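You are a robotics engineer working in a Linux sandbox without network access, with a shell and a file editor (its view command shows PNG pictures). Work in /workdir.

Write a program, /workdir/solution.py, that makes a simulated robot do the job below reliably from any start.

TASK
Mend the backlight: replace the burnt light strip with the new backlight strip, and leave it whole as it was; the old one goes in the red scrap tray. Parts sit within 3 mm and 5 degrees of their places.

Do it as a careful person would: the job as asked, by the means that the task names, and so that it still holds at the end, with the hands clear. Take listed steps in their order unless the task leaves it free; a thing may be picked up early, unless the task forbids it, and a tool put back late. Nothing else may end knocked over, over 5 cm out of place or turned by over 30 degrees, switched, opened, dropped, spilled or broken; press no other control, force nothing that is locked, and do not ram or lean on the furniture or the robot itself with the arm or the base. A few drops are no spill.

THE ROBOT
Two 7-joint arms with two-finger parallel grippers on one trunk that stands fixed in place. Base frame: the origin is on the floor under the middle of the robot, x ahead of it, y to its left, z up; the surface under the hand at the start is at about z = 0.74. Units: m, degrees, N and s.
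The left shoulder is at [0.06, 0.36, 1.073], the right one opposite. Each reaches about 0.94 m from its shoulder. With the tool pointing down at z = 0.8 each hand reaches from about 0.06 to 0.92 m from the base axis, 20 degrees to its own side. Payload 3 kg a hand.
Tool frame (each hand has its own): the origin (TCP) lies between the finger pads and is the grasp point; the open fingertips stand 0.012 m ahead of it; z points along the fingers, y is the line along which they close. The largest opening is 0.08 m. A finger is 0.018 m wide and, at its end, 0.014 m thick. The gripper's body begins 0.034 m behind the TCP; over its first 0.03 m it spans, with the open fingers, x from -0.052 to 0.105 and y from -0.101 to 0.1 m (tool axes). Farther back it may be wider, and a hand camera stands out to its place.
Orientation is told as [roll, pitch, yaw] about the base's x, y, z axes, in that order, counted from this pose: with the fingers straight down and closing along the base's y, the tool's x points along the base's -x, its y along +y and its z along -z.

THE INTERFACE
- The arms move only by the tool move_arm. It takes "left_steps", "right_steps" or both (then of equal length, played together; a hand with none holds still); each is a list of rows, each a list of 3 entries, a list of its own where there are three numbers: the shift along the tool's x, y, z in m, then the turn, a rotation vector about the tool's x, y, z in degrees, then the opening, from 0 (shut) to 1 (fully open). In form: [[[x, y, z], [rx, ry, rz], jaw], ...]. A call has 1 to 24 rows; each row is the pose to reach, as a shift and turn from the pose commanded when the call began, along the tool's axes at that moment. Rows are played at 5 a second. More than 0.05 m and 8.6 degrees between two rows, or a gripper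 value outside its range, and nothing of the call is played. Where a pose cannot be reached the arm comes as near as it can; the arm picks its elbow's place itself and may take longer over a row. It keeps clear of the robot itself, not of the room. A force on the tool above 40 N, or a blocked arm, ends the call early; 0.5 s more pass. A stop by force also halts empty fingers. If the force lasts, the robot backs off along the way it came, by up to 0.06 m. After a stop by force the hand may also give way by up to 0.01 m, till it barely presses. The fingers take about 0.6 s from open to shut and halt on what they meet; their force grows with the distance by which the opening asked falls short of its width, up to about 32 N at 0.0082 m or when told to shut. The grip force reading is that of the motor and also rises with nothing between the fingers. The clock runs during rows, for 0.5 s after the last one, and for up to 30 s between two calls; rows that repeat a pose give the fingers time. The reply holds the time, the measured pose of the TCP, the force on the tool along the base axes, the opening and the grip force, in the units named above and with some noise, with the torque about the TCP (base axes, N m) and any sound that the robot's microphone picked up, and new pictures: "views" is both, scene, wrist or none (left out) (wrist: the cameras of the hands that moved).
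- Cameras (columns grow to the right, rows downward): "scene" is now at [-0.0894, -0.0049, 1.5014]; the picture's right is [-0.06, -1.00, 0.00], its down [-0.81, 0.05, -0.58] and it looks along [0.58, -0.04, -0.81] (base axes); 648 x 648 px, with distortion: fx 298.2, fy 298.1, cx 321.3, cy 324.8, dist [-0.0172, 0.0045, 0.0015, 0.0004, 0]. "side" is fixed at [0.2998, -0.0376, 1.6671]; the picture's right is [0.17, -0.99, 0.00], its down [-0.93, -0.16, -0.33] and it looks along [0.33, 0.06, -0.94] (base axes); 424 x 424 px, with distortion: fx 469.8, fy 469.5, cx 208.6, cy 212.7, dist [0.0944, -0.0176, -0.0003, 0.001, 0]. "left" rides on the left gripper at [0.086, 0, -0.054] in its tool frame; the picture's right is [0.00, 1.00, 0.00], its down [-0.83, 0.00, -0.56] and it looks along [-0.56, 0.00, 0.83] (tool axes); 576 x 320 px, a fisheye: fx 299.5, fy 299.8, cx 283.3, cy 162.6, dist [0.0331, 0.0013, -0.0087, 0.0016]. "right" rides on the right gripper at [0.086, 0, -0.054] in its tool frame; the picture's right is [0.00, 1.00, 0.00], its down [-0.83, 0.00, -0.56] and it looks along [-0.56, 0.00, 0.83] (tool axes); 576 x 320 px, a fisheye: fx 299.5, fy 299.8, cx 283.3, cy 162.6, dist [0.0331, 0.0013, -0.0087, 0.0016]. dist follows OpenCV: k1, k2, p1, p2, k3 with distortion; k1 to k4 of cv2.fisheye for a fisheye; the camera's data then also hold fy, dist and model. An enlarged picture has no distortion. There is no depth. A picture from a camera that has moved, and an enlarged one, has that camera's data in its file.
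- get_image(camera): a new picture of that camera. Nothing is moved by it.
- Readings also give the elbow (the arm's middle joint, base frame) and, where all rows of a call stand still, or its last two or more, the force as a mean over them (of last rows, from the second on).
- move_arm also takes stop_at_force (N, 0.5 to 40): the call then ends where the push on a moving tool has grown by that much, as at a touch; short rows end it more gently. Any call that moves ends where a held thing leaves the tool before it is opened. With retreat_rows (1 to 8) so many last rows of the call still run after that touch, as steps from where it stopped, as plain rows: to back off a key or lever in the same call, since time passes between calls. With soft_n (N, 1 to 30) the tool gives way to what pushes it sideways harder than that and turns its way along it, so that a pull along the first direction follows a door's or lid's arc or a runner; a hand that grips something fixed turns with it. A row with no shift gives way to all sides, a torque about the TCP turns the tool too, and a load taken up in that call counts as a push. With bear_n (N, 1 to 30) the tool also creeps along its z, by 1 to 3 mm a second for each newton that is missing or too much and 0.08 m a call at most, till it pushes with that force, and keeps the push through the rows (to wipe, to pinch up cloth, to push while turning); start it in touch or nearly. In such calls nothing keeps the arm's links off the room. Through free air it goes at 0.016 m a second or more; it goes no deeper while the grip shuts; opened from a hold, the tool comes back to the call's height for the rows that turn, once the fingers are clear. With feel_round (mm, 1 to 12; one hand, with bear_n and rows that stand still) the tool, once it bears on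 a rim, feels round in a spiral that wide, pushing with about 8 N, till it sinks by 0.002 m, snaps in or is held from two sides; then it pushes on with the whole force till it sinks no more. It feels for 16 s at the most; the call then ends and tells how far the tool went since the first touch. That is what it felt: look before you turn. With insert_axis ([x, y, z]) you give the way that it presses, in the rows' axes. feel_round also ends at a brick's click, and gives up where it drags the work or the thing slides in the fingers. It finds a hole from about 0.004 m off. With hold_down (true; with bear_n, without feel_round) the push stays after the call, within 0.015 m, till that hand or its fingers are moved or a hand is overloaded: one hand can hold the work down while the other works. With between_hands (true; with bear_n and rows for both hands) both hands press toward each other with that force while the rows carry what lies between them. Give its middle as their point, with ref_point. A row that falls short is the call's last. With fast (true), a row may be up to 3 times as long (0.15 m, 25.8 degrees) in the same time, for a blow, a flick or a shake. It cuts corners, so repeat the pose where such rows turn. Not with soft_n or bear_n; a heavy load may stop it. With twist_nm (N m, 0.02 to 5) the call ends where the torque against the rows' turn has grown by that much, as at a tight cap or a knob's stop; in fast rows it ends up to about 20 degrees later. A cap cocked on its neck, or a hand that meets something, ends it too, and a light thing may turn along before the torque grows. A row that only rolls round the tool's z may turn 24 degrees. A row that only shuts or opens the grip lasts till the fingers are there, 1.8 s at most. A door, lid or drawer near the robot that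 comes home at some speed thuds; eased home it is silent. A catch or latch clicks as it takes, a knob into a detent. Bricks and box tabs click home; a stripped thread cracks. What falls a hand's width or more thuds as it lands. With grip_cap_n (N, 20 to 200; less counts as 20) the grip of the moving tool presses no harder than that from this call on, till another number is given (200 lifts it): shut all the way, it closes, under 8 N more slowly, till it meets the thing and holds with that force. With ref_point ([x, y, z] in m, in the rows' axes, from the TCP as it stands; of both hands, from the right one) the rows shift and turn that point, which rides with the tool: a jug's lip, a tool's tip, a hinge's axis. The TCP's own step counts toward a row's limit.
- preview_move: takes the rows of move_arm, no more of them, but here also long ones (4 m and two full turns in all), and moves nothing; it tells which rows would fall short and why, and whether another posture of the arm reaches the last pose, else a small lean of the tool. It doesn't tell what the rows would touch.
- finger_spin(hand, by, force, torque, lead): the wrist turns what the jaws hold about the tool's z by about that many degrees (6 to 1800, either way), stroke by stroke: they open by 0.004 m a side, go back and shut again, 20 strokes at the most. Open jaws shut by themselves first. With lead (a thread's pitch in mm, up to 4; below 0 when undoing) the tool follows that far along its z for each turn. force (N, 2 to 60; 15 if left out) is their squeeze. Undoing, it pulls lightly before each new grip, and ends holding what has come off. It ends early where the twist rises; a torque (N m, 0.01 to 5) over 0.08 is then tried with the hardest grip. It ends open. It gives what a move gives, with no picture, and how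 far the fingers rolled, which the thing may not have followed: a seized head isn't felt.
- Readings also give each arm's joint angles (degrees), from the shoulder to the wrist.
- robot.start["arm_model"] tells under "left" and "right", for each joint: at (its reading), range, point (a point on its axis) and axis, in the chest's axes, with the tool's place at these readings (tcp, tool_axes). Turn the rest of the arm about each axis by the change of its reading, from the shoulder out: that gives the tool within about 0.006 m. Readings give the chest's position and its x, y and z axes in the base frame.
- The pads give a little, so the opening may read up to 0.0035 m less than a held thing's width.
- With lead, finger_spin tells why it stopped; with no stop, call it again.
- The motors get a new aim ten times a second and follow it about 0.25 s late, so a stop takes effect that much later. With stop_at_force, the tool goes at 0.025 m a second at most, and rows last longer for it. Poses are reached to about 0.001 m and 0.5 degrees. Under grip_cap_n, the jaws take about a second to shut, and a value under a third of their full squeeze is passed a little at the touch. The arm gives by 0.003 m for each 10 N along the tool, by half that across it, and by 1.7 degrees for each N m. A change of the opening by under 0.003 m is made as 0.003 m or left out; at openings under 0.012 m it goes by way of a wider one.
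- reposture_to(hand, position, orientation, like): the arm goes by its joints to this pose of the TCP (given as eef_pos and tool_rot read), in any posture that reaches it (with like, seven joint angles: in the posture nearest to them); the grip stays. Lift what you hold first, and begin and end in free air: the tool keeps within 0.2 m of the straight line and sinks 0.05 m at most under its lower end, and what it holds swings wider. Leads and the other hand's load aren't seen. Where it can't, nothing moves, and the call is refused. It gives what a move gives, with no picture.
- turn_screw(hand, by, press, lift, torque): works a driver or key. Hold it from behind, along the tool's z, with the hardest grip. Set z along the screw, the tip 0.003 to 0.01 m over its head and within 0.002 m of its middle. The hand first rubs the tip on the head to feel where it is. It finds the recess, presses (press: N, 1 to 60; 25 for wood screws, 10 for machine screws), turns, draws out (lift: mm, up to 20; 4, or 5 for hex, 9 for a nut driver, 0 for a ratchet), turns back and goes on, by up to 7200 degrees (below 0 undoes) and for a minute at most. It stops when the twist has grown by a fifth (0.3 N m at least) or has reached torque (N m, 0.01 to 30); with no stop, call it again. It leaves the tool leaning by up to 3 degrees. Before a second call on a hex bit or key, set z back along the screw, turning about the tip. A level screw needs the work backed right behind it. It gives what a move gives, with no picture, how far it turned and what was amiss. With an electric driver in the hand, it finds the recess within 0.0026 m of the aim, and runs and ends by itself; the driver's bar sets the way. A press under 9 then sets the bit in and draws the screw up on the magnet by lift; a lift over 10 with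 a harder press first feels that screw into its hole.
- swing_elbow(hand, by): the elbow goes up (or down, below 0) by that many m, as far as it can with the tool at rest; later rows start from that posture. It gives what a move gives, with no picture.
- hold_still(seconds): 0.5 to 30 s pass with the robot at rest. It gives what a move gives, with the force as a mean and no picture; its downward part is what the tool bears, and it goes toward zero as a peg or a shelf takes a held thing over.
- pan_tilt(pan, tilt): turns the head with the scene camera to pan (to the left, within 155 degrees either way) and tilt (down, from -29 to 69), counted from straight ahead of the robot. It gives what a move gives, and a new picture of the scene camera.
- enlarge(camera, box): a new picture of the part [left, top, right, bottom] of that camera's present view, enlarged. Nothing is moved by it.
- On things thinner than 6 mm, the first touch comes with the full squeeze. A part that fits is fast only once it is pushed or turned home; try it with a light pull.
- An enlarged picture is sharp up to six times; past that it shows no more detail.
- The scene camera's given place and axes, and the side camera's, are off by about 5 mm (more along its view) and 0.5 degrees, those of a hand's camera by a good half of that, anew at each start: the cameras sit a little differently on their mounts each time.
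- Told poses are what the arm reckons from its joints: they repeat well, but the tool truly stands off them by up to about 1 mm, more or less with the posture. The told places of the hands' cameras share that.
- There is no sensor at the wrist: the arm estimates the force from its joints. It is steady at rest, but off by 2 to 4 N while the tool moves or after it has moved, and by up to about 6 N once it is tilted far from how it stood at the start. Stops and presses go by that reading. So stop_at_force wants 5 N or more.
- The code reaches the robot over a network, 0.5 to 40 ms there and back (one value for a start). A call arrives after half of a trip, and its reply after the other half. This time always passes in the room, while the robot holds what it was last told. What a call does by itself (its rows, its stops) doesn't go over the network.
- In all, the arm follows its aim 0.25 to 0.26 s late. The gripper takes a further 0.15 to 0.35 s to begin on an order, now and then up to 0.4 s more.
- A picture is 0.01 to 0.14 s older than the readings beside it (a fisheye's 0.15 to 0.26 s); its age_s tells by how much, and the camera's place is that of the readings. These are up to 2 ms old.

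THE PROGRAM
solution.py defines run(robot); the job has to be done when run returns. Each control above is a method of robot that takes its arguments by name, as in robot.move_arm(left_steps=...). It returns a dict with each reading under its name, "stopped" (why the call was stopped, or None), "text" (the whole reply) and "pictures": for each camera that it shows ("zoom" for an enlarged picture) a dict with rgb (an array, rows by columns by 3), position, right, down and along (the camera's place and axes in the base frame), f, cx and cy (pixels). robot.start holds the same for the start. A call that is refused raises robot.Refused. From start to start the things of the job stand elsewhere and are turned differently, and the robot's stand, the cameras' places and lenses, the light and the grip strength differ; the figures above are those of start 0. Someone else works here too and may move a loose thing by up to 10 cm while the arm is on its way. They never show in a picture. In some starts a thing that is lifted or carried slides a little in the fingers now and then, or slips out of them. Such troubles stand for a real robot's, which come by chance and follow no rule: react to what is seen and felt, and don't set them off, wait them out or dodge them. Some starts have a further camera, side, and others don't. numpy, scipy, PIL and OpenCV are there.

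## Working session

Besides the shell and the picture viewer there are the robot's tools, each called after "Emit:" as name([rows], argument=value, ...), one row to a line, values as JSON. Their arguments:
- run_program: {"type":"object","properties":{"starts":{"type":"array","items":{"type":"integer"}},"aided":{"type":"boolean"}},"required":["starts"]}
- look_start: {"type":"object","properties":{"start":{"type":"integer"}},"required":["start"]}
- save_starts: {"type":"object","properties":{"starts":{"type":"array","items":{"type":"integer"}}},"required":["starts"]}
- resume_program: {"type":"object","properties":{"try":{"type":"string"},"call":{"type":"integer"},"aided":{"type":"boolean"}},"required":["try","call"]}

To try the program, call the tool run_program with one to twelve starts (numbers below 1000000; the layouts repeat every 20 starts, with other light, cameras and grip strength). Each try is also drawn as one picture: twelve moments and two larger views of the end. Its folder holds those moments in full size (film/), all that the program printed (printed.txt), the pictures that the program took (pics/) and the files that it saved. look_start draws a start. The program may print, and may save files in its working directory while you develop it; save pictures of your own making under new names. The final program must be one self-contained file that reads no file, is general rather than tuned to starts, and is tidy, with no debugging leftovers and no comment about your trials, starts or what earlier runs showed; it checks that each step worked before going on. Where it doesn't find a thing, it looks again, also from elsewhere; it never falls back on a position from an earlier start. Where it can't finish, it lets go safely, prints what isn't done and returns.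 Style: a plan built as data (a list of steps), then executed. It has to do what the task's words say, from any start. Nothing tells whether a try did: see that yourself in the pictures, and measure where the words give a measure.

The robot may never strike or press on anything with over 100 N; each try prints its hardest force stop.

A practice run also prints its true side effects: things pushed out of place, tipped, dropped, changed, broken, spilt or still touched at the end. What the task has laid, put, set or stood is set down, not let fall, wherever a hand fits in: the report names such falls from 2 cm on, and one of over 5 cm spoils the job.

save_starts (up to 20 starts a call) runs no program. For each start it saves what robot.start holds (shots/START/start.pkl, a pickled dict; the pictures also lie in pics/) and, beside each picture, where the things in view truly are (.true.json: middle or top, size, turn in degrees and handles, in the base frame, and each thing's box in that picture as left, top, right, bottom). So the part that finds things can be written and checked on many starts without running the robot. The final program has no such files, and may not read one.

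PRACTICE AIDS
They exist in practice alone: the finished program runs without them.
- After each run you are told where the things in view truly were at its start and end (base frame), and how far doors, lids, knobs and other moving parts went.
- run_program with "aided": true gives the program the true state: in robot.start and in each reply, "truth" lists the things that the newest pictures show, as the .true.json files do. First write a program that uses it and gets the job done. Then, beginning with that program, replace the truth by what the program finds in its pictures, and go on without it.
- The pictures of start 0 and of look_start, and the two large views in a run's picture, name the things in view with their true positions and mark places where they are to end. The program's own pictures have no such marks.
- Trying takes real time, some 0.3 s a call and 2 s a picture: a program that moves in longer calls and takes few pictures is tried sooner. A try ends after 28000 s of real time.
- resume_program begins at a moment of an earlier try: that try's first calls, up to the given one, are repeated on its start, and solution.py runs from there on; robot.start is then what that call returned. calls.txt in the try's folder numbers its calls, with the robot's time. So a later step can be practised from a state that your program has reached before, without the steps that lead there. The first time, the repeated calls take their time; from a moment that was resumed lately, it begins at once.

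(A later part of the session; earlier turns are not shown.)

View /workdir/v/all.png

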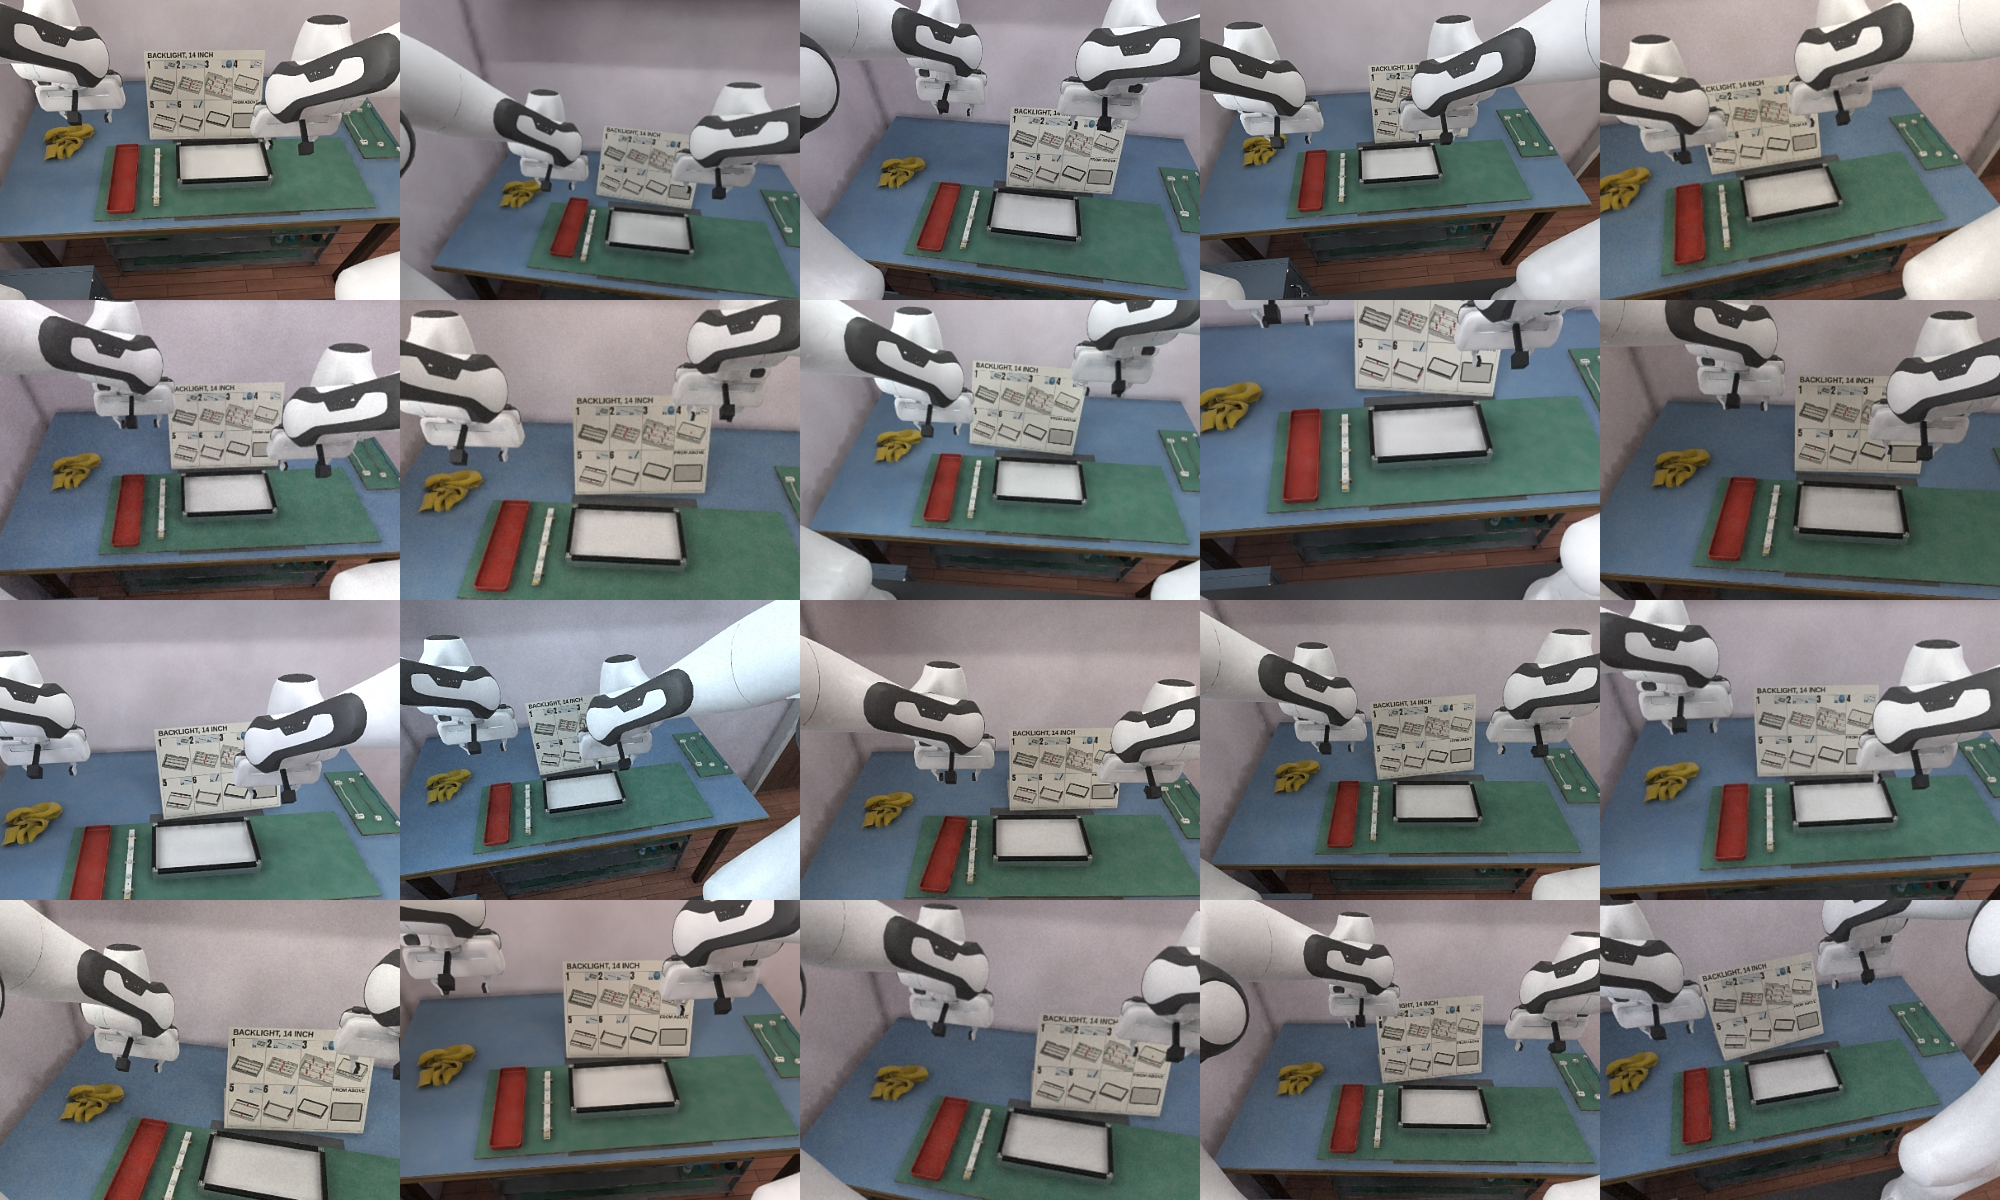

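```bash
cd /workdir; cat > solution.py <<'E'
import numpy as np
from PIL import Image
def run(robot):
    def sv(r,c,n): Image.fromarray(r['pictures'][c]['rgb']).save(n+'.png')
    r=robot.enlarge(camera='scene',box=[290,200,440,320]); sv(r,'zoom','z_scene'); print({k:v for k,v in r['pictures']['zoom'].items() if k!='rgb'}, r['pictures']['zoom']['rgb'].shape, r['text'])
    r=robot.enlarge(camera='side',box=[0,0,424,424]); sv(r,'zoom','z_side')
    print(robot.start['truth'])
    print([m for m in dir(robot)])
E
```

```text
(no output)
```

Emit:
run_program(starts=[6], aided=true)

```text
start 6: the program ran to its end; ended at 0 s after 2 calls; force stops 0; side effects: none; picture: runs/002_start6/film.png
truly, at the start (base frame, m): new backlight strip middle [0.467, 0.185, 0.763], turned 0.0 degrees; framed diffuser middle [0.497, -0.04, 0.782], turned -90.0 degrees; long rim bar middle [0.406, -0.04, 0.786], turned -90.0 degrees; long rim bar middle [0.588, -0.04, 0.786], turned -90.0 degrees; short rim bar middle [0.497, 0.111, 0.786], turned -90.0 degrees; short rim bar middle [0.497, -0.191, 0.786], turned -90.0 degrees; backlight scrap top [0.467, 0.295, 0.752], turned -90.0 degrees; red scrap tray middle [0.467, 0.295, 0.759], turned -90.0 degrees; leaflet middle [0.791, -0.083, 0.873], turned -86.0 degrees; backlight pan middle [0.497, -0.04, 0.768], turned -90.0 degrees; repair board middle [0.467, -0.07, 0.749], turned -90.0 degrees; yellow cloth middle [0.67, 0.534, 0.76], its own corners [[0.577, 0.604, 0.741], [0.612, 0.502, 0.741], [0.732, 0.439, 0.741], [0.663, 0.62, 0.758]], 22% lying open
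truly, at the end (base frame, m): new backlight strip middle [0.467, 0.185, 0.763], turned 0.0 degrees; framed diffuser middle [0.497, -0.04, 0.782], turned -90.0 degrees; long rim bar middle [0.406, -0.04, 0.786], turned -90.0 degrees; long rim bar middle [0.588, -0.04, 0.786], turned -90.0 degrees; short rim bar middle [0.497, 0.111, 0.786], turned -90.0 degrees; short rim bar middle [0.497, -0.191, 0.786], turned -90.0 degrees; backlight scrap top [0.467, 0.295, 0.752], turned -90.0 degrees; red scrap tray middle [0.467, 0.295, 0.759], turned -90.0 degrees; leaflet middle [0.791, -0.083, 0.873], turned -86.0 degrees; backlight pan middle [0.497, -0.04, 0.768], turned -90.0 degrees; repair board middle [0.467, -0.07, 0.749], turned -90.0 degrees; yellow cloth middle [0.67, 0.534, 0.76], its own corners [[0.577, 0.604, 0.741], [0.612, 0.502, 0.741], [0.732, 0.439, 0.741], [0.663, 0.62, 0.758]], 22% lying open
: array([-0.7444, -0.0439, -0.6663]), 'along': array([ 0.6652,  0.0392, -0.7456]), 'f': 1425.8, 'cx': 135.1, 'cy': 604.3, 'age_s': 0.087} (648, 648, 3) 4.30 times; it has an f, cx and cy of its own
[{'name': 'new backlight strip', 'centre': [0.467, 0.185, 0.763], 'size': [0.264, 0.017, 0.01], 'yaw': 0.0, 'tilt': 0, 'foot_top_z': [0.758, 0.768]}, {'name': 'framed diffuser', 'centre': [0.497, -0.04, 0.782], 'size': [0.303, 0.183, 0.014], 'yaw': -90.0, 'tilt': 0, 'foot_top_z': [0.775, 0.789]}, {'name': 'long rim bar', 'centre': [0.406, -0.04, 0.786], 'size': [0.28, 0.012, 0.012], 'yaw': -90.0, 'tilt': 0, 'foot_top_z': [0.78, 0.792]}, {'name': 'long rim bar', 'centre': [0.588, -0.04, 0.786], 'size': [0.28, 0.012, 0.012], 'yaw': -90.0, 'tilt': 0, 'foot_top_z': [0.78, 0.792]}, {'name': 'short rim bar', 'centre': [0.497, 0.111, 0.786], 'size': [0.012, 0.16, 0.012], 'yaw':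 -90.0, 'tilt': 0, 'foot_top_z': [0.78, 0.792]}, {'name': 'short rim bar', 'centre': [0.497, -0.191, 0.786], 'size': [0.012, 0.16, 0.012], 'yaw': -90.0, 'tilt': 0, 'foot_top_z': [0.78, 0.792]}, {'name': 'backlight scrap', 'top': [0.467, 0.295, 0.752], 'size': [0.079, 0.299], 'yaw': -90.0}, {'name': 'red scrap tray', 'centre': [0.467, 0.295, 0.759], 'size': [0.085, 0.305, 0.022], 'yaw': -90.0, 'tilt': 0, 'foot_top_z': [0.748, 0.77]}, {'name': 'leaflet', 'centre': [0.791, -0.083, 0.873], 'size': [0.42, 0.193, 0.265], 'yaw': -86.0, 'tilt': 0, 'foot_top_z': [0.74, 1.005]}, {'name': 'backlight pan', 'centre': [0.497, -0.04, 0.768], 'size': [0.31, 0.19, 0.041], 'yaw': -90.0, 'tilt': 0, 'foot_top_z': [0.748, 0.789]}, {'name': 'repair board', 'centre': [0.467, -0.07, 0.749], 'size': [0.9, 0.34, 0.018], 'yaw': -90.0, 'tilt': 0, 'foot_top_z': [0.74, 0.758]}, {'name': 'yellow cloth', 'centre': [0.67, 0.534, 0.76], 'corners': [[0.577, 0.604, 0.741], [0.597, 0.502, 0.749], [0.732, 0.439, 0.741], [0.711, 0.614, 0.762]], 'top_z': 0.798, 'own_corners': [[0.577, 0.604, 0.741], [0.612, 0.502, 0.741], [0.732, 0.439, 0.741], [0.663, 0.62, 0.758]], 'lies_open': 0.22}]
['Refused', '__class__', '__delattr__', '__dict__', '__dir__', '__doc__', '__eq__', '__firstlineno__', '__format__', '__ge__', '__getattr__', '__getattribute__', '__getstate__', '__gt__', '__hash__', '__init__', '__init_subclass__', '__le__', '__lt__', '__module__', '__ne__', '__new__', '__reduce__', '__reduce_ex__', '__repr__', '__setattr__', '__sizeof__', '__static_attributes__', '__str__', '__subclasshook__', '__weakref__', '_answer', '_n', 'start']
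```

```bash
cd /workdir; ls -R runs/002_start6 | head -40; python3 -c "
from PIL import Image
a=Image.open('runs/002_start6/z_scene.png');b=Image.open('runs/002_start6/z_side.png')
W=Image.new('RGB',(1300,650));W.paste(a,(0,0));W.paste(b,(650,0));W.save('v/a.png')"
```

```text
runs/002_start6:
calls.txt
film
film.png
pics
printed.txt
solution.py
z_scene.png
z_side.png

runs/002_start6/film:
00_0s.png
01_0s.png
02_0s.png
03_0s.png
04_0s.png
05_0s.png
06_0s.png
07_0s.png
08_0s.png
09_0s.png
10_0s.png
11_0s.png

runs/002_start6/pics:
000_left.json
000_left.png
000_right.json
000_right.png
000_scene.json
000_scene.png
000_side.json
000_side.png
001_zoom.json
001_zoom.png
002_zoom.json
002_zoom.png
```

View /workdir/v/a.png

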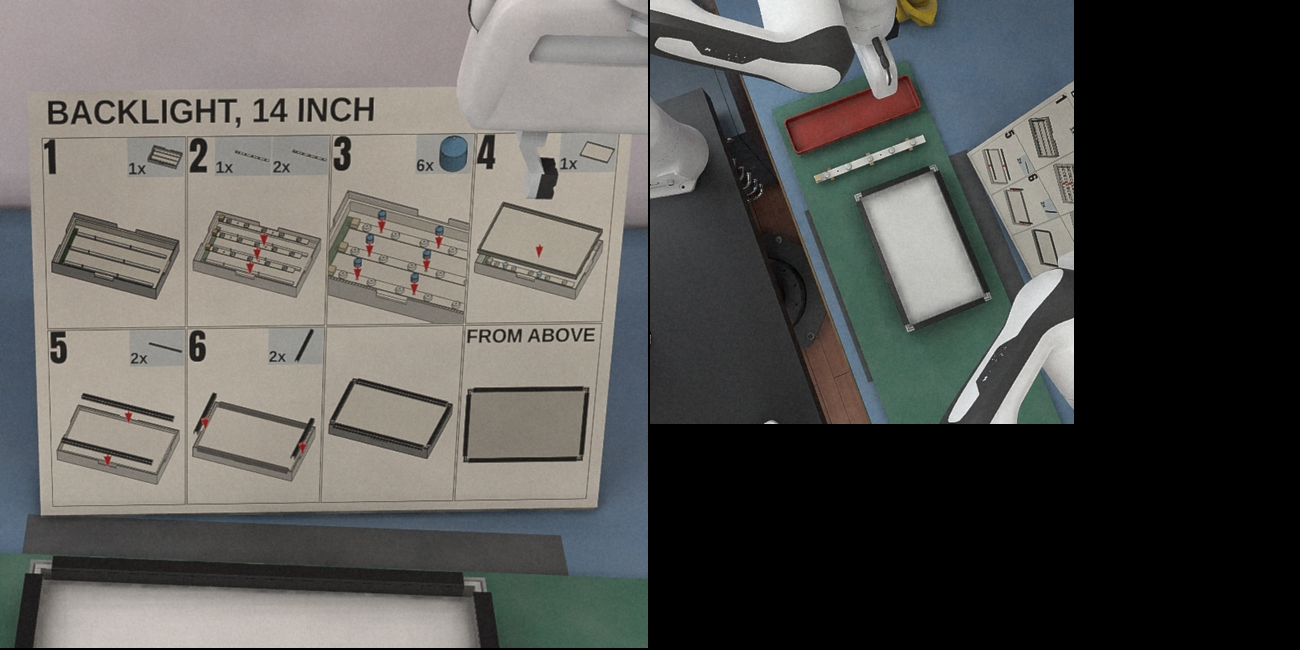

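```bash
cd /workdir; cat > lib.py <<'E'
import numpy as np, cv2
from PIL import Image
from scipy.spatial.transform import Rotation as Rot
R0=np.diag([-1.,1.,-1.])
def ori(roll=0,pitch=0,yaw=0): return Rot.from_euler('xyz',[roll,pitch,yaw],degrees=True).as_matrix()@R0
class Arm:
    def __init__(s,robot,side):
        s.robot,s.side=robot,side; s.r=robot.start; s.sync(); s.jaw=min(1,s.r[side+'_gripper_width']/0.08)
    def meas(s): return np.array(s.r[s.side+'_eef_pos']),ori(*s.r[s.side+'_tool_rot'])
    def sync(s): s.p,s.R=s.meas()
    def rows(s,p,R,jaw,step,turn=8):
        d=s.R.T@(np.array(p)-s.p); w=Rot.from_matrix(s.R.T@R).as_rotvec(degrees=True)
        n=max(1,int(np.ceil(max(np.linalg.norm(d)/step,np.linalg.norm(w)/turn))))
        return n,d,w
    def go(s,p=None,R=None,jaw=None,step=0.04,hold=0,verbose=True,**kw):
        p=s.p if p is None else np.array(p,float); R=s.R if R is None else R
        if jaw is not None: s.jaw=jaw
        while True:
            n,d,w=s.rows(p,R,s.jaw,step); m=min(n,24-hold)
            rows=[[list(d*i/n),list(w*i/n),s.jaw] for i in range(1,m+1)]
            if m==n: rows+=[rows[-1]]*hold
            s.r=s.robot.move_arm(**{s.side+'_steps':rows},**kw)
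            if s.r['stopped']: s.sync(); break
            s.p=s.p+s.R@d*m/n; s.R=s.R@Rot.from_rotvec(w*m/n,degrees=True).as_matrix()
            if m==n: break
        if verbose: s.say()
        return s.r
    def by(s,d,**kw): return s.go(s.p+np.array(d),**kw)
    def say(s):
        r=s.r;k=s.side
        extra=[l for l in r['text'].split('\n') if not l.startswith(('left_','right_','clock','chest','head'))]
        print(k[0],'t',r['clock'],'cmd',np.round(s.p,4),'at',r[k+'_eef_pos'],r[k+'_tool_rot'],'F',r[k+'_wrist_force'],'T',r[k+'_wrist_torque'],'w',r[k+'_gripper_width'],'g',r[k+'_grip_force'],r['stopped'] or '',' | '.join(extra))
def sv(r,c,n): Image.fromarray(r['pictures'][c]['rgb']).save(n+'.png')
def zoom(robot,cam,box,n):
    r=robot.enlarge(camera=cam,box=box); sv(r,'zoom',n); return r
def shot(robot,cam,n):
    r=robot.get_image(camera=cam); sv(r,cam,n); return r
def truth(r,name): return [t for t in r.get('truth',[]) if name in t['name']]
def ptruth(r,skip=('cloth','board','leaflet','scrap','lead')):
    for t in r.get('truth',[]):
        if not any(k in t['name'] for k in skip): print('   ',t)
E
cat > mk.sh <<'E'
#!/bin/bash
cat lib.py $1 > solution.py
E
chmod +x mk.sh
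cat > sheet.py <<'E'
import sys,glob
from PIL import Image,ImageDraw
def sheet(files,cols,out='v/a.png',scale=1.0):
    ims=[Image.open(f).convert('RGB') for f in files]
    ims=[i.resize((int(i.width*scale),int(i.height*scale)),Image.LANCZOS) for i in ims]
    w=max(i.width for i in ims);h=max(i.height for i in ims)
    W=Image.new('RGB',(w*cols,h*((len(ims)+cols-1)//cols)))
    for k,i in enumerate(ims):
        ImageDraw.Draw(i).text((3,3),files[k].split('/')[-1],fill=(255,255,0)); W.paste(i,((k%cols)*w,(k//cols)*h))
    W.save(out)
if __name__=='__main__': sheet(sys.argv[3:],int(sys.argv[1]),scale=float(sys.argv[2]))
E
cat > e1.py <<'E'
def run(robot):
    L,R=Arm(robot,'left'),Arm(robot,'right')
    P=np.array([0.497,-0.04,0])
    R.go([0.5,-0.4,1.07])
    for i,b in enumerate([[292,215,367,265],[360,215,435,265],[292,255,367,305],[360,255,435,305]]): zoom(robot,'scene',b,f'l{i}')
    R.go(P+[-0.13,-0.15,0.86]); shot(robot,'right','a0'); zoom(robot,'right',[200,80,380,240],'a1')
    R.go(P+[-0.09,0.0,0.83]); shot(robot,'right','a2'); zoom(robot,'right',[150,40,420,200],'a3')
    R.go(P+[-0.09,0.0,0.9])
    R.go(P+[-0.13,-0.15,0.85],ori(0,-25,40)); shot(robot,'right','a4'); zoom(robot,'right',[200,60,380,200],'a5')
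    R.go([0.5,-0.4,1.0],ori())
    L.go([0.38,0.185,0.85]); shot(robot,'left','a6')
    L.go([0.48,0.185,0.85]); shot(robot,'left','a7')
    L.go([0.57,0.185,0.85]); shot(robot,'left','a8')
E
./mk.sh e1.py
```

```text
(no output)
```

Emit:
run_program(starts=[6])

```text
start 6: the program ran to its end; ended at 18 s after 22 calls; force stops 0; side effects: none; picture: runs/003_start6/film.png
truly, at the start (base frame, m): new backlight strip middle [0.467, 0.185, 0.763], turned 0.0 degrees; framed diffuser middle [0.497, -0.04, 0.782], turned -90.0 degrees; long rim bar middle [0.406, -0.04, 0.786], turned -90.0 degrees; long rim bar middle [0.588, -0.04, 0.786], turned -90.0 degrees; short rim bar middle [0.497, 0.111, 0.786], turned -90.0 degrees; short rim bar middle [0.497, -0.191, 0.786], turned -90.0 degrees; backlight scrap top [0.467, 0.295, 0.752], turned -90.0 degrees; red scrap tray middle [0.467, 0.295, 0.759], turned -90.0 degrees; leaflet middle [0.791, -0.083, 0.873], turned -86.0 degrees; backlight pan middle [0.497, -0.04, 0.768], turned -90.0 degrees; repair board middle [0.467, -0.07, 0.749], turned -90.0 degrees; yellow cloth middle [0.67, 0.534, 0.76], its own corners [[0.577, 0.604, 0.741], [0.612, 0.502, 0.741], [0.732, 0.439, 0.741], [0.663, 0.62, 0.758]], 22% lying open
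truly, at the end (base frame, m): new backlight strip middle [0.467, 0.185, 0.763], turned 0.0 degrees; framed diffuser middle [0.497, -0.04, 0.782], turned -90.0 degrees; long rim bar middle [0.406, -0.04, 0.786], turned -90.0 degrees; long rim bar middle [0.588, -0.04, 0.786], turned -90.0 degrees; short rim bar middle [0.497, 0.111, 0.786], turned -90.0 degrees; short rim bar middle [0.497, -0.191, 0.786], turned -90.0 degrees; backlight scrap top [0.467, 0.295, 0.752], turned -90.0 degrees; red scrap tray middle [0.467, 0.295, 0.759], turned -90.0 degrees; repair board middle [0.467, -0.07, 0.749], turned -90.0 degrees; backlight pan middle [0.497, -0.04, 0.768], turned -90.0 degrees; leaflet middle [0.791, -0.083, 0.873], turned -86.0 degrees; yellow cloth middle [0.67, 0.534, 0.76], its own corners [[0.577, 0.604, 0.741], [0.612, 0.502, 0.741], [0.732, 0.439, 0.741], [0.663, 0.62, 0.758]], 22% lying open
r t 1.8 cmd [ 0.5  -0.4   1.07] at [0.4995, -0.4004, 1.0697] [0.1, -0.1, 0.1] F [-1.7, -1.2, -2.8] T [0.28, -0.12, -0.17] w 0.0799 g 0.0  right joints allow a turn about the tool's z of: [130.0, -250.0]
r t 5.8 cmd [ 0.367 -0.19   0.86 ] at [0.3671, -0.19, 0.8594] [0.0, 0.0, 0.1] F [0.0, -1.1, -0.5] T [0.35, -0.12, -0.02] w 0.0799 g 0.0  right joints allow a turn about the tool's z of: [100.0, -240.0]
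r t 7.5 cmd [ 0.407 -0.04   0.83 ] at [0.4066, -0.04, 0.8296] [-0.2, 0.0, 0.1] F [-0.6, 0.0, -2.4] T [0.24, -0.05, -0.18] w 0.0799 g 0.1  right joints allow a turn about the tool's z of: [120.0, -290.0]
r t 8.9 cmd [ 0.407 -0.04   0.9  ] at [0.4076, -0.0406, 0.8995] [0.1, 0.0, 0.1] F [0.9, -0.5, -2.2] T [0.21, -0.1, -0.05] w 0.0799 g 0.1  right joints allow a turn about the tool's z of: [70.0, -250.0]
r t 11.8 cmd [ 0.367 -0.19   0.85 ] at [0.3667, -0.1899, 0.8496] [0.1, -25.0, 40.0] F [0.4, 1.3, -1.7] T [-0.13, 0.14, -0.05] w 0.0799 g 0.1  right joints allow a turn about the tool's z of: [100.0, -30.0]
r t 13.0 cmd [ 0.5 -0.4  1. ] at [0.3743, -0.2026, 0.8583] [0.4, -23.9, 37.8] F [0.0, 0.6, -2.0] T [-0.05, 0.08, -0.12] w 0.0799 g 0.0  right hand out of reach, approached as far as the arm can: row 1 (row 1: joint 4 at its end (1 is at the shoulder); short by 0.02 m and 3.0 degrees) | right joints allow a turn about the tool's z of: [100.0, 0.0]
l t 15.0 cmd [0.38  0.185 0.85 ] at [0.3798, 0.1842, 0.85] [0.0, 0.0, 0.1] F [0.0, -0.8, 0.1] T [0.38, 0.05, 0.01] w 0.0799 g 0.1  left joints allow a turn about the tool's z of: [230.0, -90.0]
l t 16.3 cmd [0.48  0.185 0.85 ] at [0.4807, 0.1851, 0.8501] [0.0, 0.1, 0.0] F [0.2, -3.0, 1.6] T [0.32, 0.04, -0.02] w 0.0799 g 0.1  left joints allow a turn about the tool's z of: [270.0, -100.0]
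l t 17.8 cmd [0.57  0.185 0.85 ] at [0.5705, 0.1852, 0.8498] [0.0, 0.1, 0.1] F [-1.1, -1.6, 1.5] T [0.21, 0.03, -0.07] w 0.0799 g 0.0  left joints allow a turn about the tool's z of: [270.0, -140.0]
```

```bash
cd /workdir; D=runs/003_start6; python3 sheet.py 2 1 $D/l?.png; cp v/a.png v/b.png; python3 sheet.py 3 1 $D/a?.png
```

```text
(no output)
```

View /workdir/v/b.png

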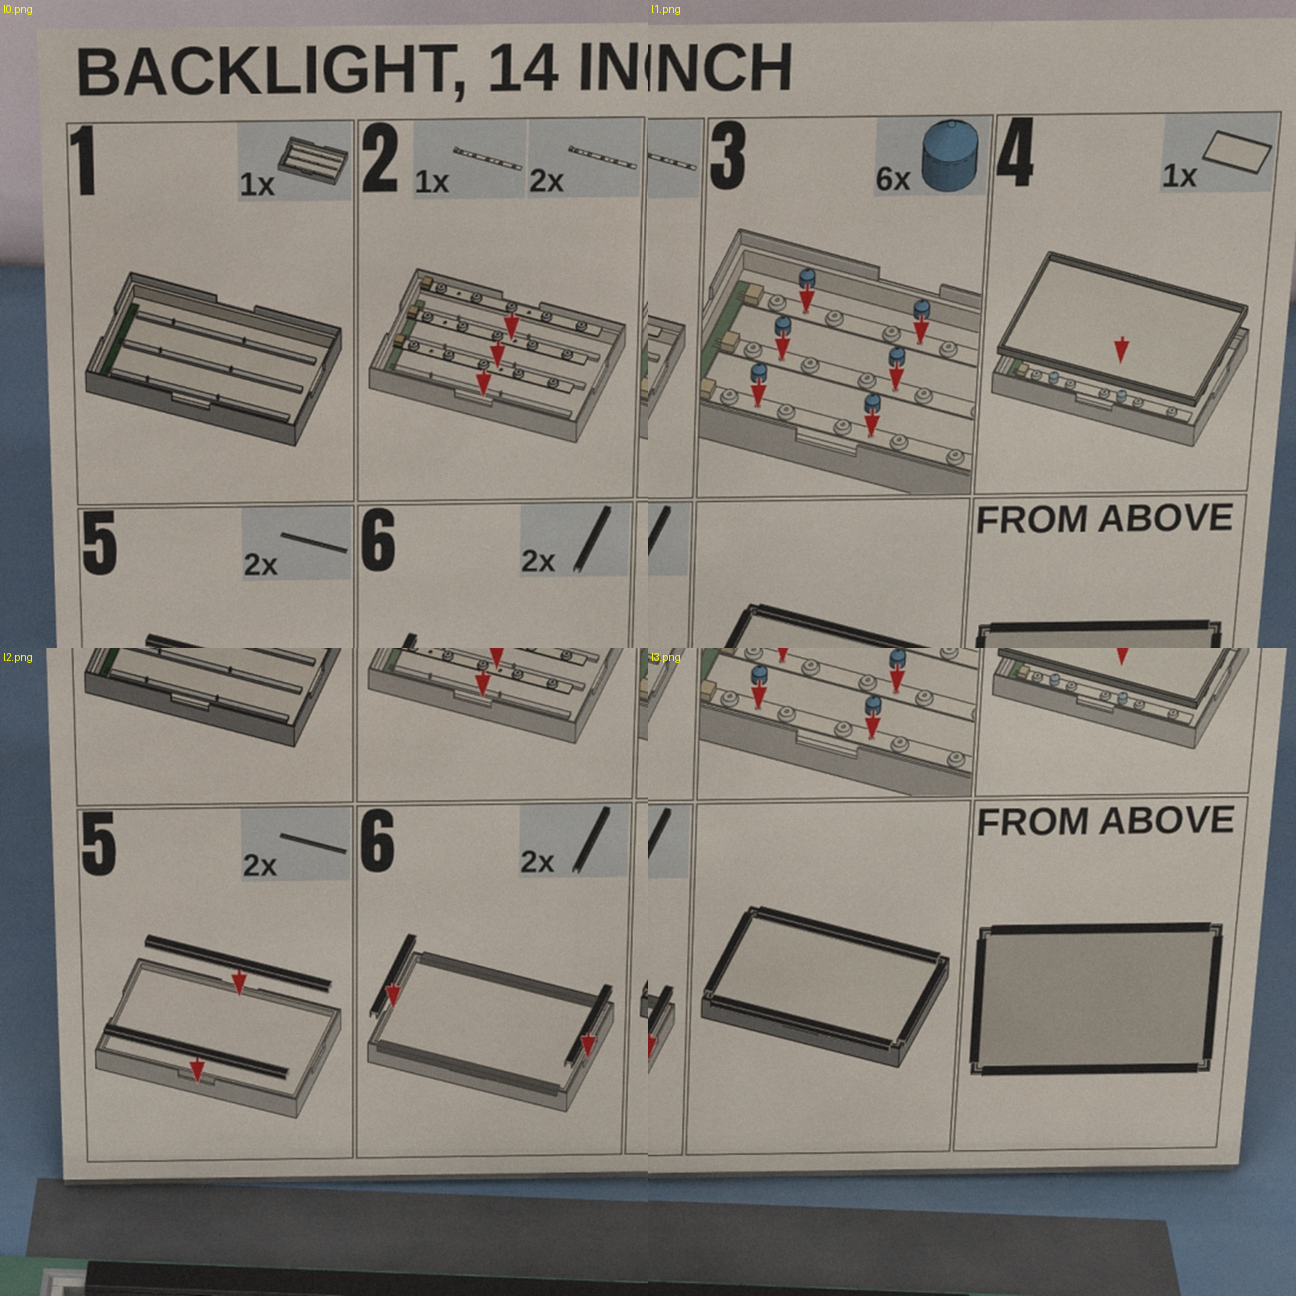

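View /workdir/v/a.png

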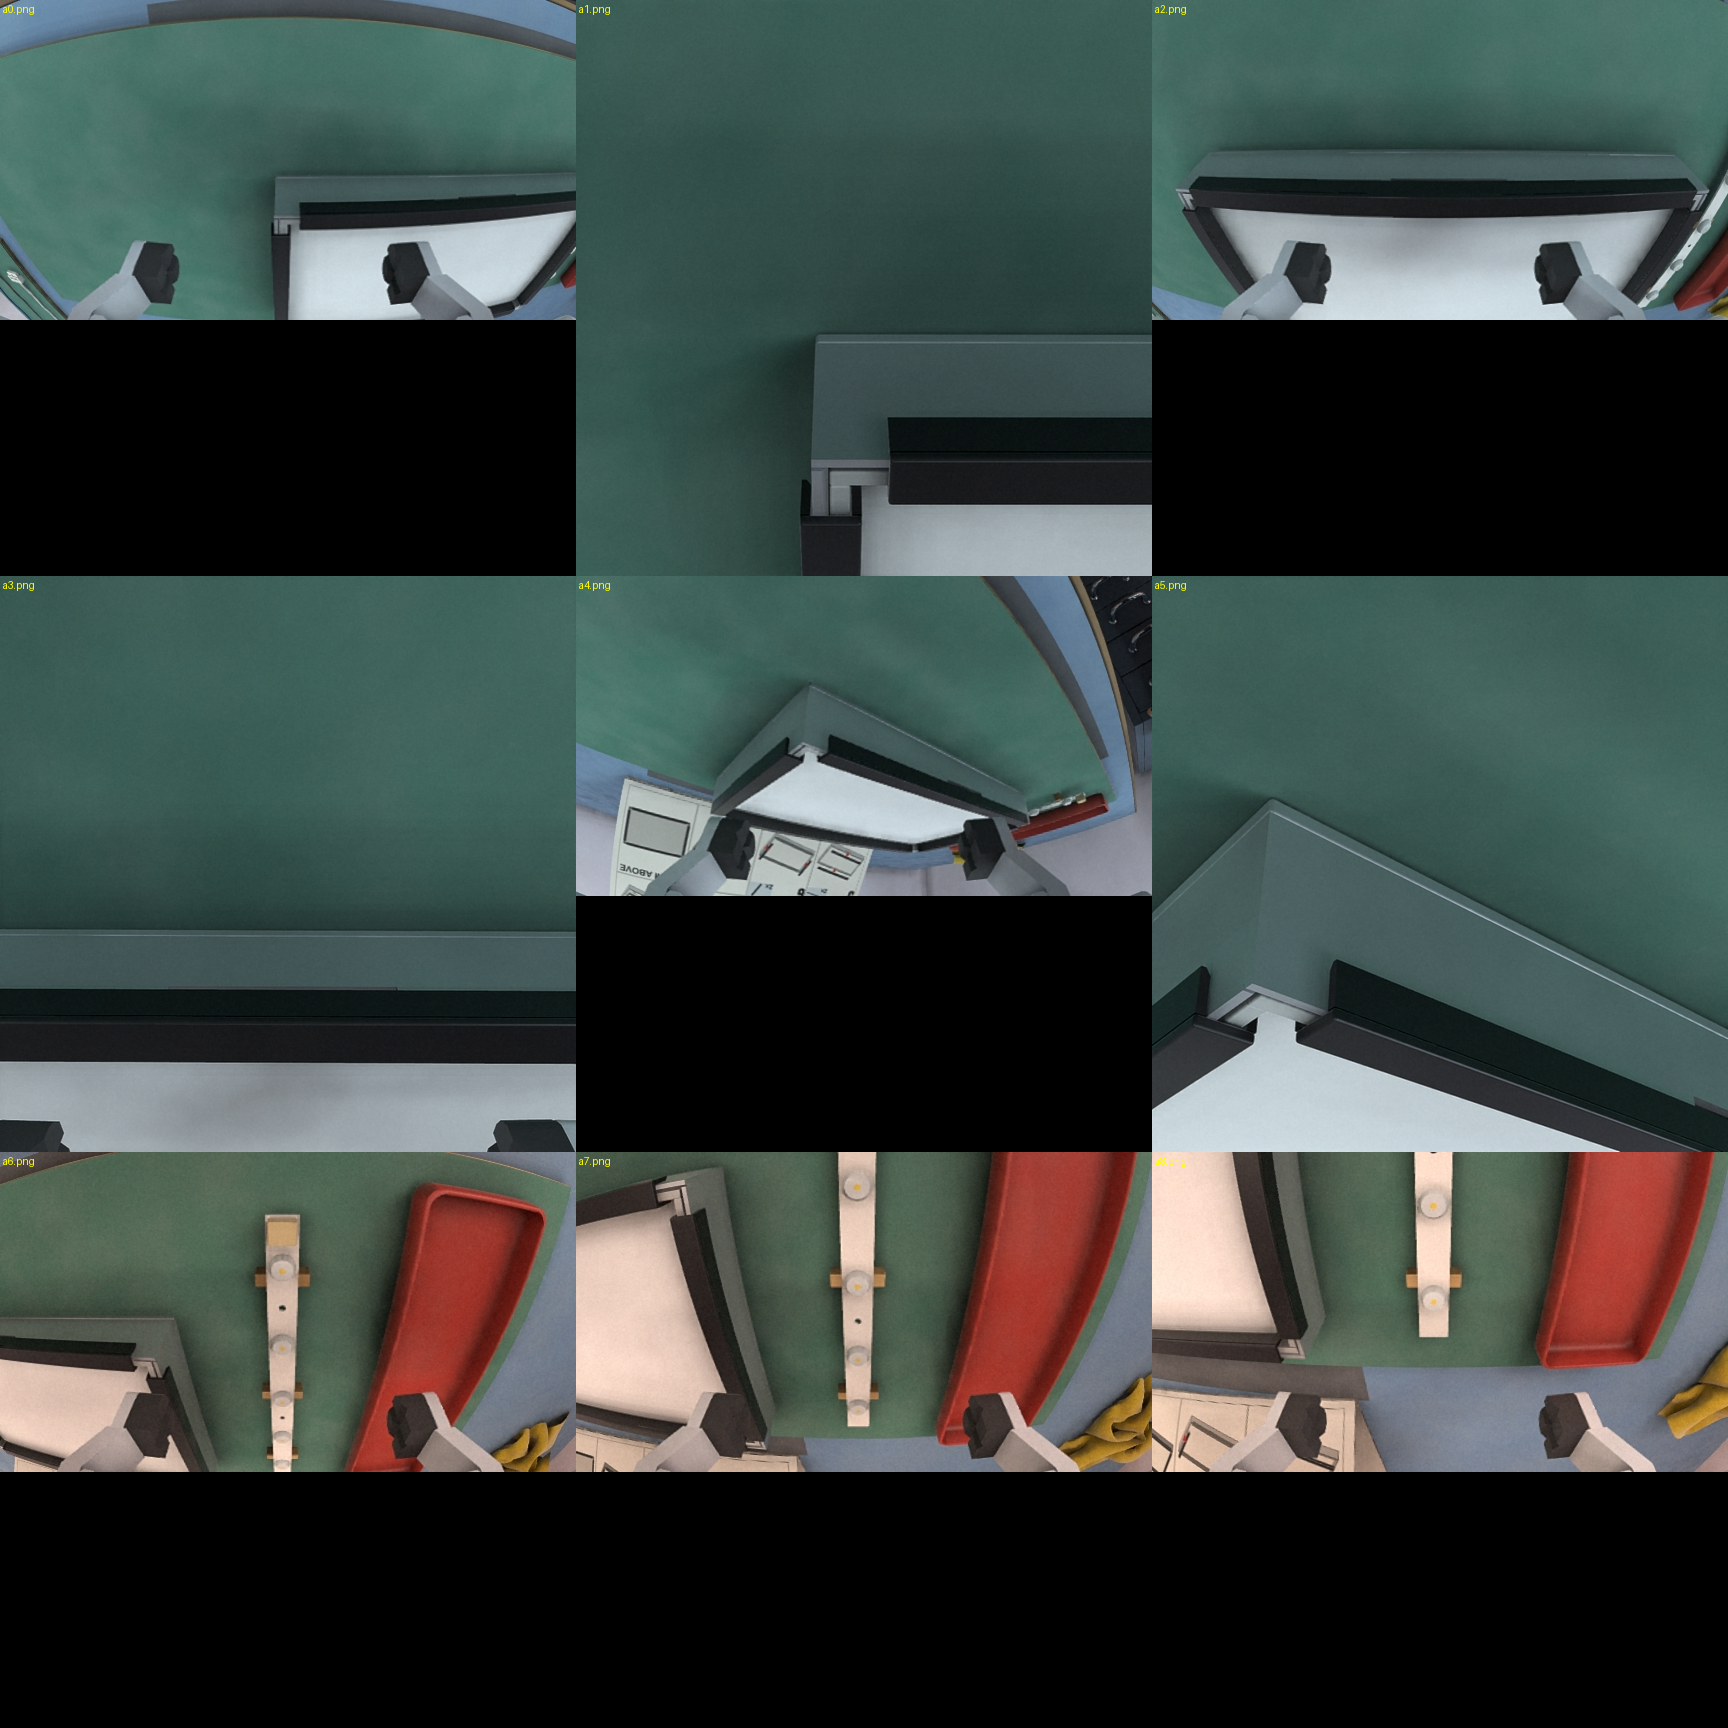

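```bash
cd /workdir
cat > e2.py <<'E'
def run(robot):
    L,R=Arm(robot,'left'),Arm(robot,'right')
    P=np.array([0.497,-0.04,0])
    R.go(P+[0,-0.151,0.85],ori(),jaw=0.4)
    R.go(P+[0,-0.151,0.805]); shot(robot,'right','a0')
    R.go(P+[0,-0.151,0.770],step=0.004,stop_at_force=6)
    R.go(P+[0,-0.151,0.7925])
    r=R.go(jaw=0,hold=4); shot(robot,'right','a1')
    for i in range(8):
        r=R.by([0,0,0.002],hold=2)
    r=shot(robot,'right','a2'); ptruth(r)
    R.by([0,0,0.04]); r=shot(robot,'right','a3'); ptruth(r)
    zoom(robot,'right',[220,160,360,320],'a4')
    zoom(robot,'scene',[340,290,440,390],'a5')
E
./mk.sh e2.py
```

```text
(no output)
```

Emit:
run_program(starts=[6], aided=true)

```text
start 6: the program ran to its end; ended at 18 s after 20 calls; force stops 0; side effects: backlight pan was pushed out of place; backlight rim3 is still touched; picture: runs/004_start6/film.png
truly, at the start (base frame, m): new backlight strip middle [0.467, 0.185, 0.763], turned 0.0 degrees; framed diffuser middle [0.497, -0.04, 0.782], turned -90.0 degrees; long rim bar middle [0.406, -0.04, 0.786], turned -90.0 degrees; long rim bar middle [0.588, -0.04, 0.786], turned -90.0 degrees; short rim bar middle [0.497, 0.111, 0.786], turned -90.0 degrees; short rim bar middle [0.497, -0.191, 0.786], turned -90.0 degrees; backlight scrap top [0.467, 0.295, 0.752], turned -90.0 degrees; red scrap tray middle [0.467, 0.295, 0.759], turned -90.0 degrees; leaflet middle [0.791, -0.083, 0.873], turned -86.0 degrees; backlight pan middle [0.497, -0.04, 0.768], turned -90.0 degrees; repair board middle [0.467, -0.07, 0.749], turned -90.0 degrees; yellow cloth middle [0.67, 0.534, 0.76], its own corners [[0.577, 0.604, 0.741], [0.612, 0.502, 0.741], [0.732, 0.439, 0.741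], [0.663, 0.62, 0.758]], 22% lying open
truly, at the end (base frame, m): new backlight strip middle [0.467, 0.185, 0.763], turned 0.0 degrees; framed diffuser middle [0.497, -0.045, 0.809], turned -90.0 degrees; long rim bar middle [0.406, -0.044, 0.813], turned -90.0 degrees; long rim bar middle [0.588, -0.044, 0.813], turned -90.0 degrees; short rim bar middle [0.497, 0.105, 0.786], turned -90.0 degrees; short rim bar middle [0.497, -0.192, 0.841], turned -90.0 degrees; backlight scrap top [0.467, 0.295, 0.752], turned -90.0 degrees; backlight pan middle [0.497, -0.047, 0.796], turned -90.0 degrees; repair board middle [0.467, -0.07, 0.749], turned -90.0 degrees; red scrap tray middle [0.467, 0.295, 0.759], turned -90.0 degrees; leaflet middle [0.791, -0.083, 0.873], turned -86.0 degrees; yellow cloth middle [0.67, 0.534, 0.76], its own corners [[0.577, 0.604, 0.741], [0.612, 0.502, 0.741], [0.732, 0.439, 0.741], [0.663, 0.62, 0.758]], 22% lying open; white lead plug middle [0.596, -0.593, 0.752], turned 0.0 degrees
 cmd [ 0.497  -0.191   0.8085] at [0.4967, -0.1919, 0.8084] [-0.7, 0.0, 0.1] F [0.4, 0.5, -8.8] T [-0.19, 0.01, 0.08] w 0.0116 g 37.6  right joints allow a turn about the tool's z of: [140.0, -270.0]
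    {'name': 'new backlight strip', 'centre': [0.467, 0.185, 0.763], 'size': [0.264, 0.017, 0.01], 'yaw': 0.0, 'tilt': 0, 'foot_top_z': [0.758, 0.768]}
    {'name': 'framed diffuser', 'centre': [0.498, -0.042, 0.79], 'size': [0.303, 0.183, 0.014], 'yaw': -90.0, 'tilt': 3, 'foot_top_z': [0.775, 0.805]}
    {'name': 'long rim bar', 'centre': [0.406, -0.041, 0.794], 'size': [0.28, 0.012, 0.012], 'yaw': -90.0, 'tilt': 3, 'foot_top_z': [0.78, 0.807]}
    {'name': 'long rim bar', 'centre': [0.589, -0.041, 0.794], 'size': [0.28, 0.012, 0.012], 'yaw': -90.0, 'tilt': 3, 'foot_top_z': [0.78, 0.807]}
    {'name': 'short rim bar', 'centre': [0.497, 0.11, 0.786], 'size': [0.012, 0.16, 0.012], 'yaw': -90.0, 'tilt': 3, 'foot_top_z': [0.779, 0.792]}
    {'name': 'short rim bar', 'centre': [0.498, -0.192, 0.802], 'size': [0.012, 0.16, 0.012], 'yaw': -90.0, 'tilt': 3, 'foot_top_z': [0.795, 0.808]}
    {'name': 'backlight pan', 'centre': [0.497, -0.042, 0.777], 'size': [0.31, 0.19, 0.041], 'yaw': -90.0, 'tilt': 3, 'foot_top_z': [0.748, 0.805]}
r t 17.6 cmd [ 0.497  -0.191   0.8485] at [0.4962, -0.1919, 0.848] [-0.6, 0.0, 0.1] F [-0.6, 1.9, -7.2] T [-0.26, -0.2, -0.18] w 0.0125 g 37.8  right joints allow a turn about the tool's z of: [100.0, -270.0]
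    {'name': 'new backlight strip', 'centre': [0.467, 0.185, 0.763], 'size': [0.264, 0.017, 0.01], 'yaw': 0.0, 'tilt': 0, 'foot_top_z': [0.758, 0.768]}
    {'name': 'framed diffuser', 'centre': [0.497, -0.045, 0.809], 'size': [0.303, 0.183, 0.014], 'yaw': -90.0, 'tilt': 10, 'foot_top_z': [0.775, 0.844]}
    {'name': 'long rim bar', 'centre': [0.406, -0.044, 0.813], 'size': [0.28, 0.012, 0.012], 'yaw': -90.0, 'tilt': 10, 'foot_top_z': [0.782, 0.844]}
    {'name': 'long rim bar', 'centre': [0.588, -0.044, 0.813], 'size': [0.28, 0.012, 0.012], 'yaw': -90.0, 'tilt': 10, 'foot_top_z': [0.782, 0.844]}
    {'name': 'short rim bar', 'centre': [0.497, 0.105, 0.786], 'size': [0.012, 0.16, 0.012], 'yaw': -90.0, 'tilt': 10, 'foot_top_z': [0.779, 0.793]}
    {'name': 'short rim bar', 'centre': [0.497, -0.192, 0.84], 'size': [0.012, 0.16, 0.012], 'yaw': -90.0, 'tilt': 10, 'foot_top_z': [0.833, 0.848]}
    {'name': 'backlight pan', 'centre': [0.497, -0.047, 0.796], 'size': [0.31, 0.19, 0.041], 'yaw': -90.0, 'tilt': 10, 'foot_top_z': [0.748, 0.845]}
```

```bash
cd /workdir; D=runs/004_start6; grep '^r ' $D/printed.txt | cut -c1-170; python3 sheet.py 3 0.8 $D/a?.png
```

```text
r t 2.0 cmd [ 0.497 -0.191  0.85 ] at [0.4969, -0.1908, 0.8502] [0.0, -0.1, 0.0] F [-0.3, -0.8, -2.9] T [0.35, -0.11, 0.03] w 0.032 g 0.1  right joints allow a turn about
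r t 2.9 cmd [ 0.497 -0.191  0.805] at [0.4972, -0.1911, 0.8054] [0.0, 0.0, 0.1] F [-2.2, 0.0, -0.6] T [0.12, -0.18, 0.0] w 0.032 g 0.0  right joints allow a turn about th
r t 4.9 cmd [ 0.4973 -0.1902  0.7894] at [0.4973, -0.1902, 0.7894] [0.1, 0.0, 0.1] F [-1.1, -0.9, 0.6] T [0.23, -0.04, 0.02] w 0.032 g 0.0 stopped in row 7 (right hand): 
r t 5.6 cmd [ 0.497  -0.191   0.7925] at [0.4965, -0.1923, 0.7921] [0.1, 0.0, 0.0] F [-0.1, -0.1, -1.4] T [0.22, -0.09, 0.19] w 0.032 g 0.1  right joints allow a turn abo
r t 7.5 cmd [ 0.497  -0.191   0.7925] at [0.4965, -0.192, 0.7922] [0.1, 0.0, 0.0] F [-0.4, 1.2, -1.4] T [0.25, 0.01, 0.09] w 0.0116 g 37.3  right joints allow a turn abou
r t 8.8 cmd [ 0.497  -0.191   0.7945] at [0.4963, -0.192, 0.7926] [0.0, 0.0, 0.0] F [-1.1, 0.2, -6.1] T [0.21, 0.0, 0.04] w 0.0116 g 37.9  right joints allow a turn about
r t 9.9 cmd [ 0.497  -0.191   0.7965] at [0.4969, -0.192, 0.7949] [-0.3, 0.0, 0.1] F [-1.4, 1.2, -7.1] T [-0.03, -0.06, -0.13] w 0.0116 g 38.1  right joints allow a turn 
r t 11.0 cmd [ 0.497  -0.191   0.7985] at [0.4969, -0.1918, 0.7968] [-0.4, 0.0, 0.1] F [-1.2, 0.6, -7.5] T [0.06, -0.11, 0.02] w 0.0116 g 37.8  right joints allow a turn 
r t 12.1 cmd [ 0.497  -0.191   0.8005] at [0.4965, -0.1917, 0.7988] [-0.5, 0.0, 0.1] F [-0.4, 1.0, -7.7] T [-0.12, 0.02, -0.06] w 0.0116 g 38.5  right joints allow a turn
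r t 13.2 cmd [ 0.497  -0.191   0.8025] at [0.4968, -0.1914, 0.801] [-0.5, 0.0, 0.1] F [-0.7, 1.5, -8.0] T [-0.04, -0.17, 0.08] w 0.0116 g 38.0  right joints allow a turn 
r t 14.3 cmd [ 0.497  -0.191   0.8045] at [0.4969, -0.1916, 0.8023] [-0.5, 0.0, 0.1] F [-1.1, 1.5, -8.4] T [-0.11, -0.16, -0.02] w 0.0116 g 37.7  right joints allow a tur
r t 15.4 cmd [ 0.497  -0.191   0.8065] at [0.4969, -0.1917, 0.8047] [-0.6, 0.0, 0.1] F [-0.7, 1.9, -8.6] T [-0.31, -0.01, 0.03] w 0.0116 g 37.8  right joints allow a turn
r t 16.5 cmd [ 0.497  -0.191   0.8085] at [0.4967, -0.1919, 0.8084] [-0.7, 0.0, 0.1] F [0.4, 0.5, -8.8] T [-0.19, 0.01, 0.08] w 0.0116 g 37.6  right joints allow a turn a
r t 17.6 cmd [ 0.497  -0.191   0.8485] at [0.4962, -0.1919, 0.848] [-0.6, 0.0, 0.1] F [-0.6, 1.9, -7.2] T [-0.26, -0.2, -0.18] w 0.0125 g 37.8  right joints allow a turn 
```

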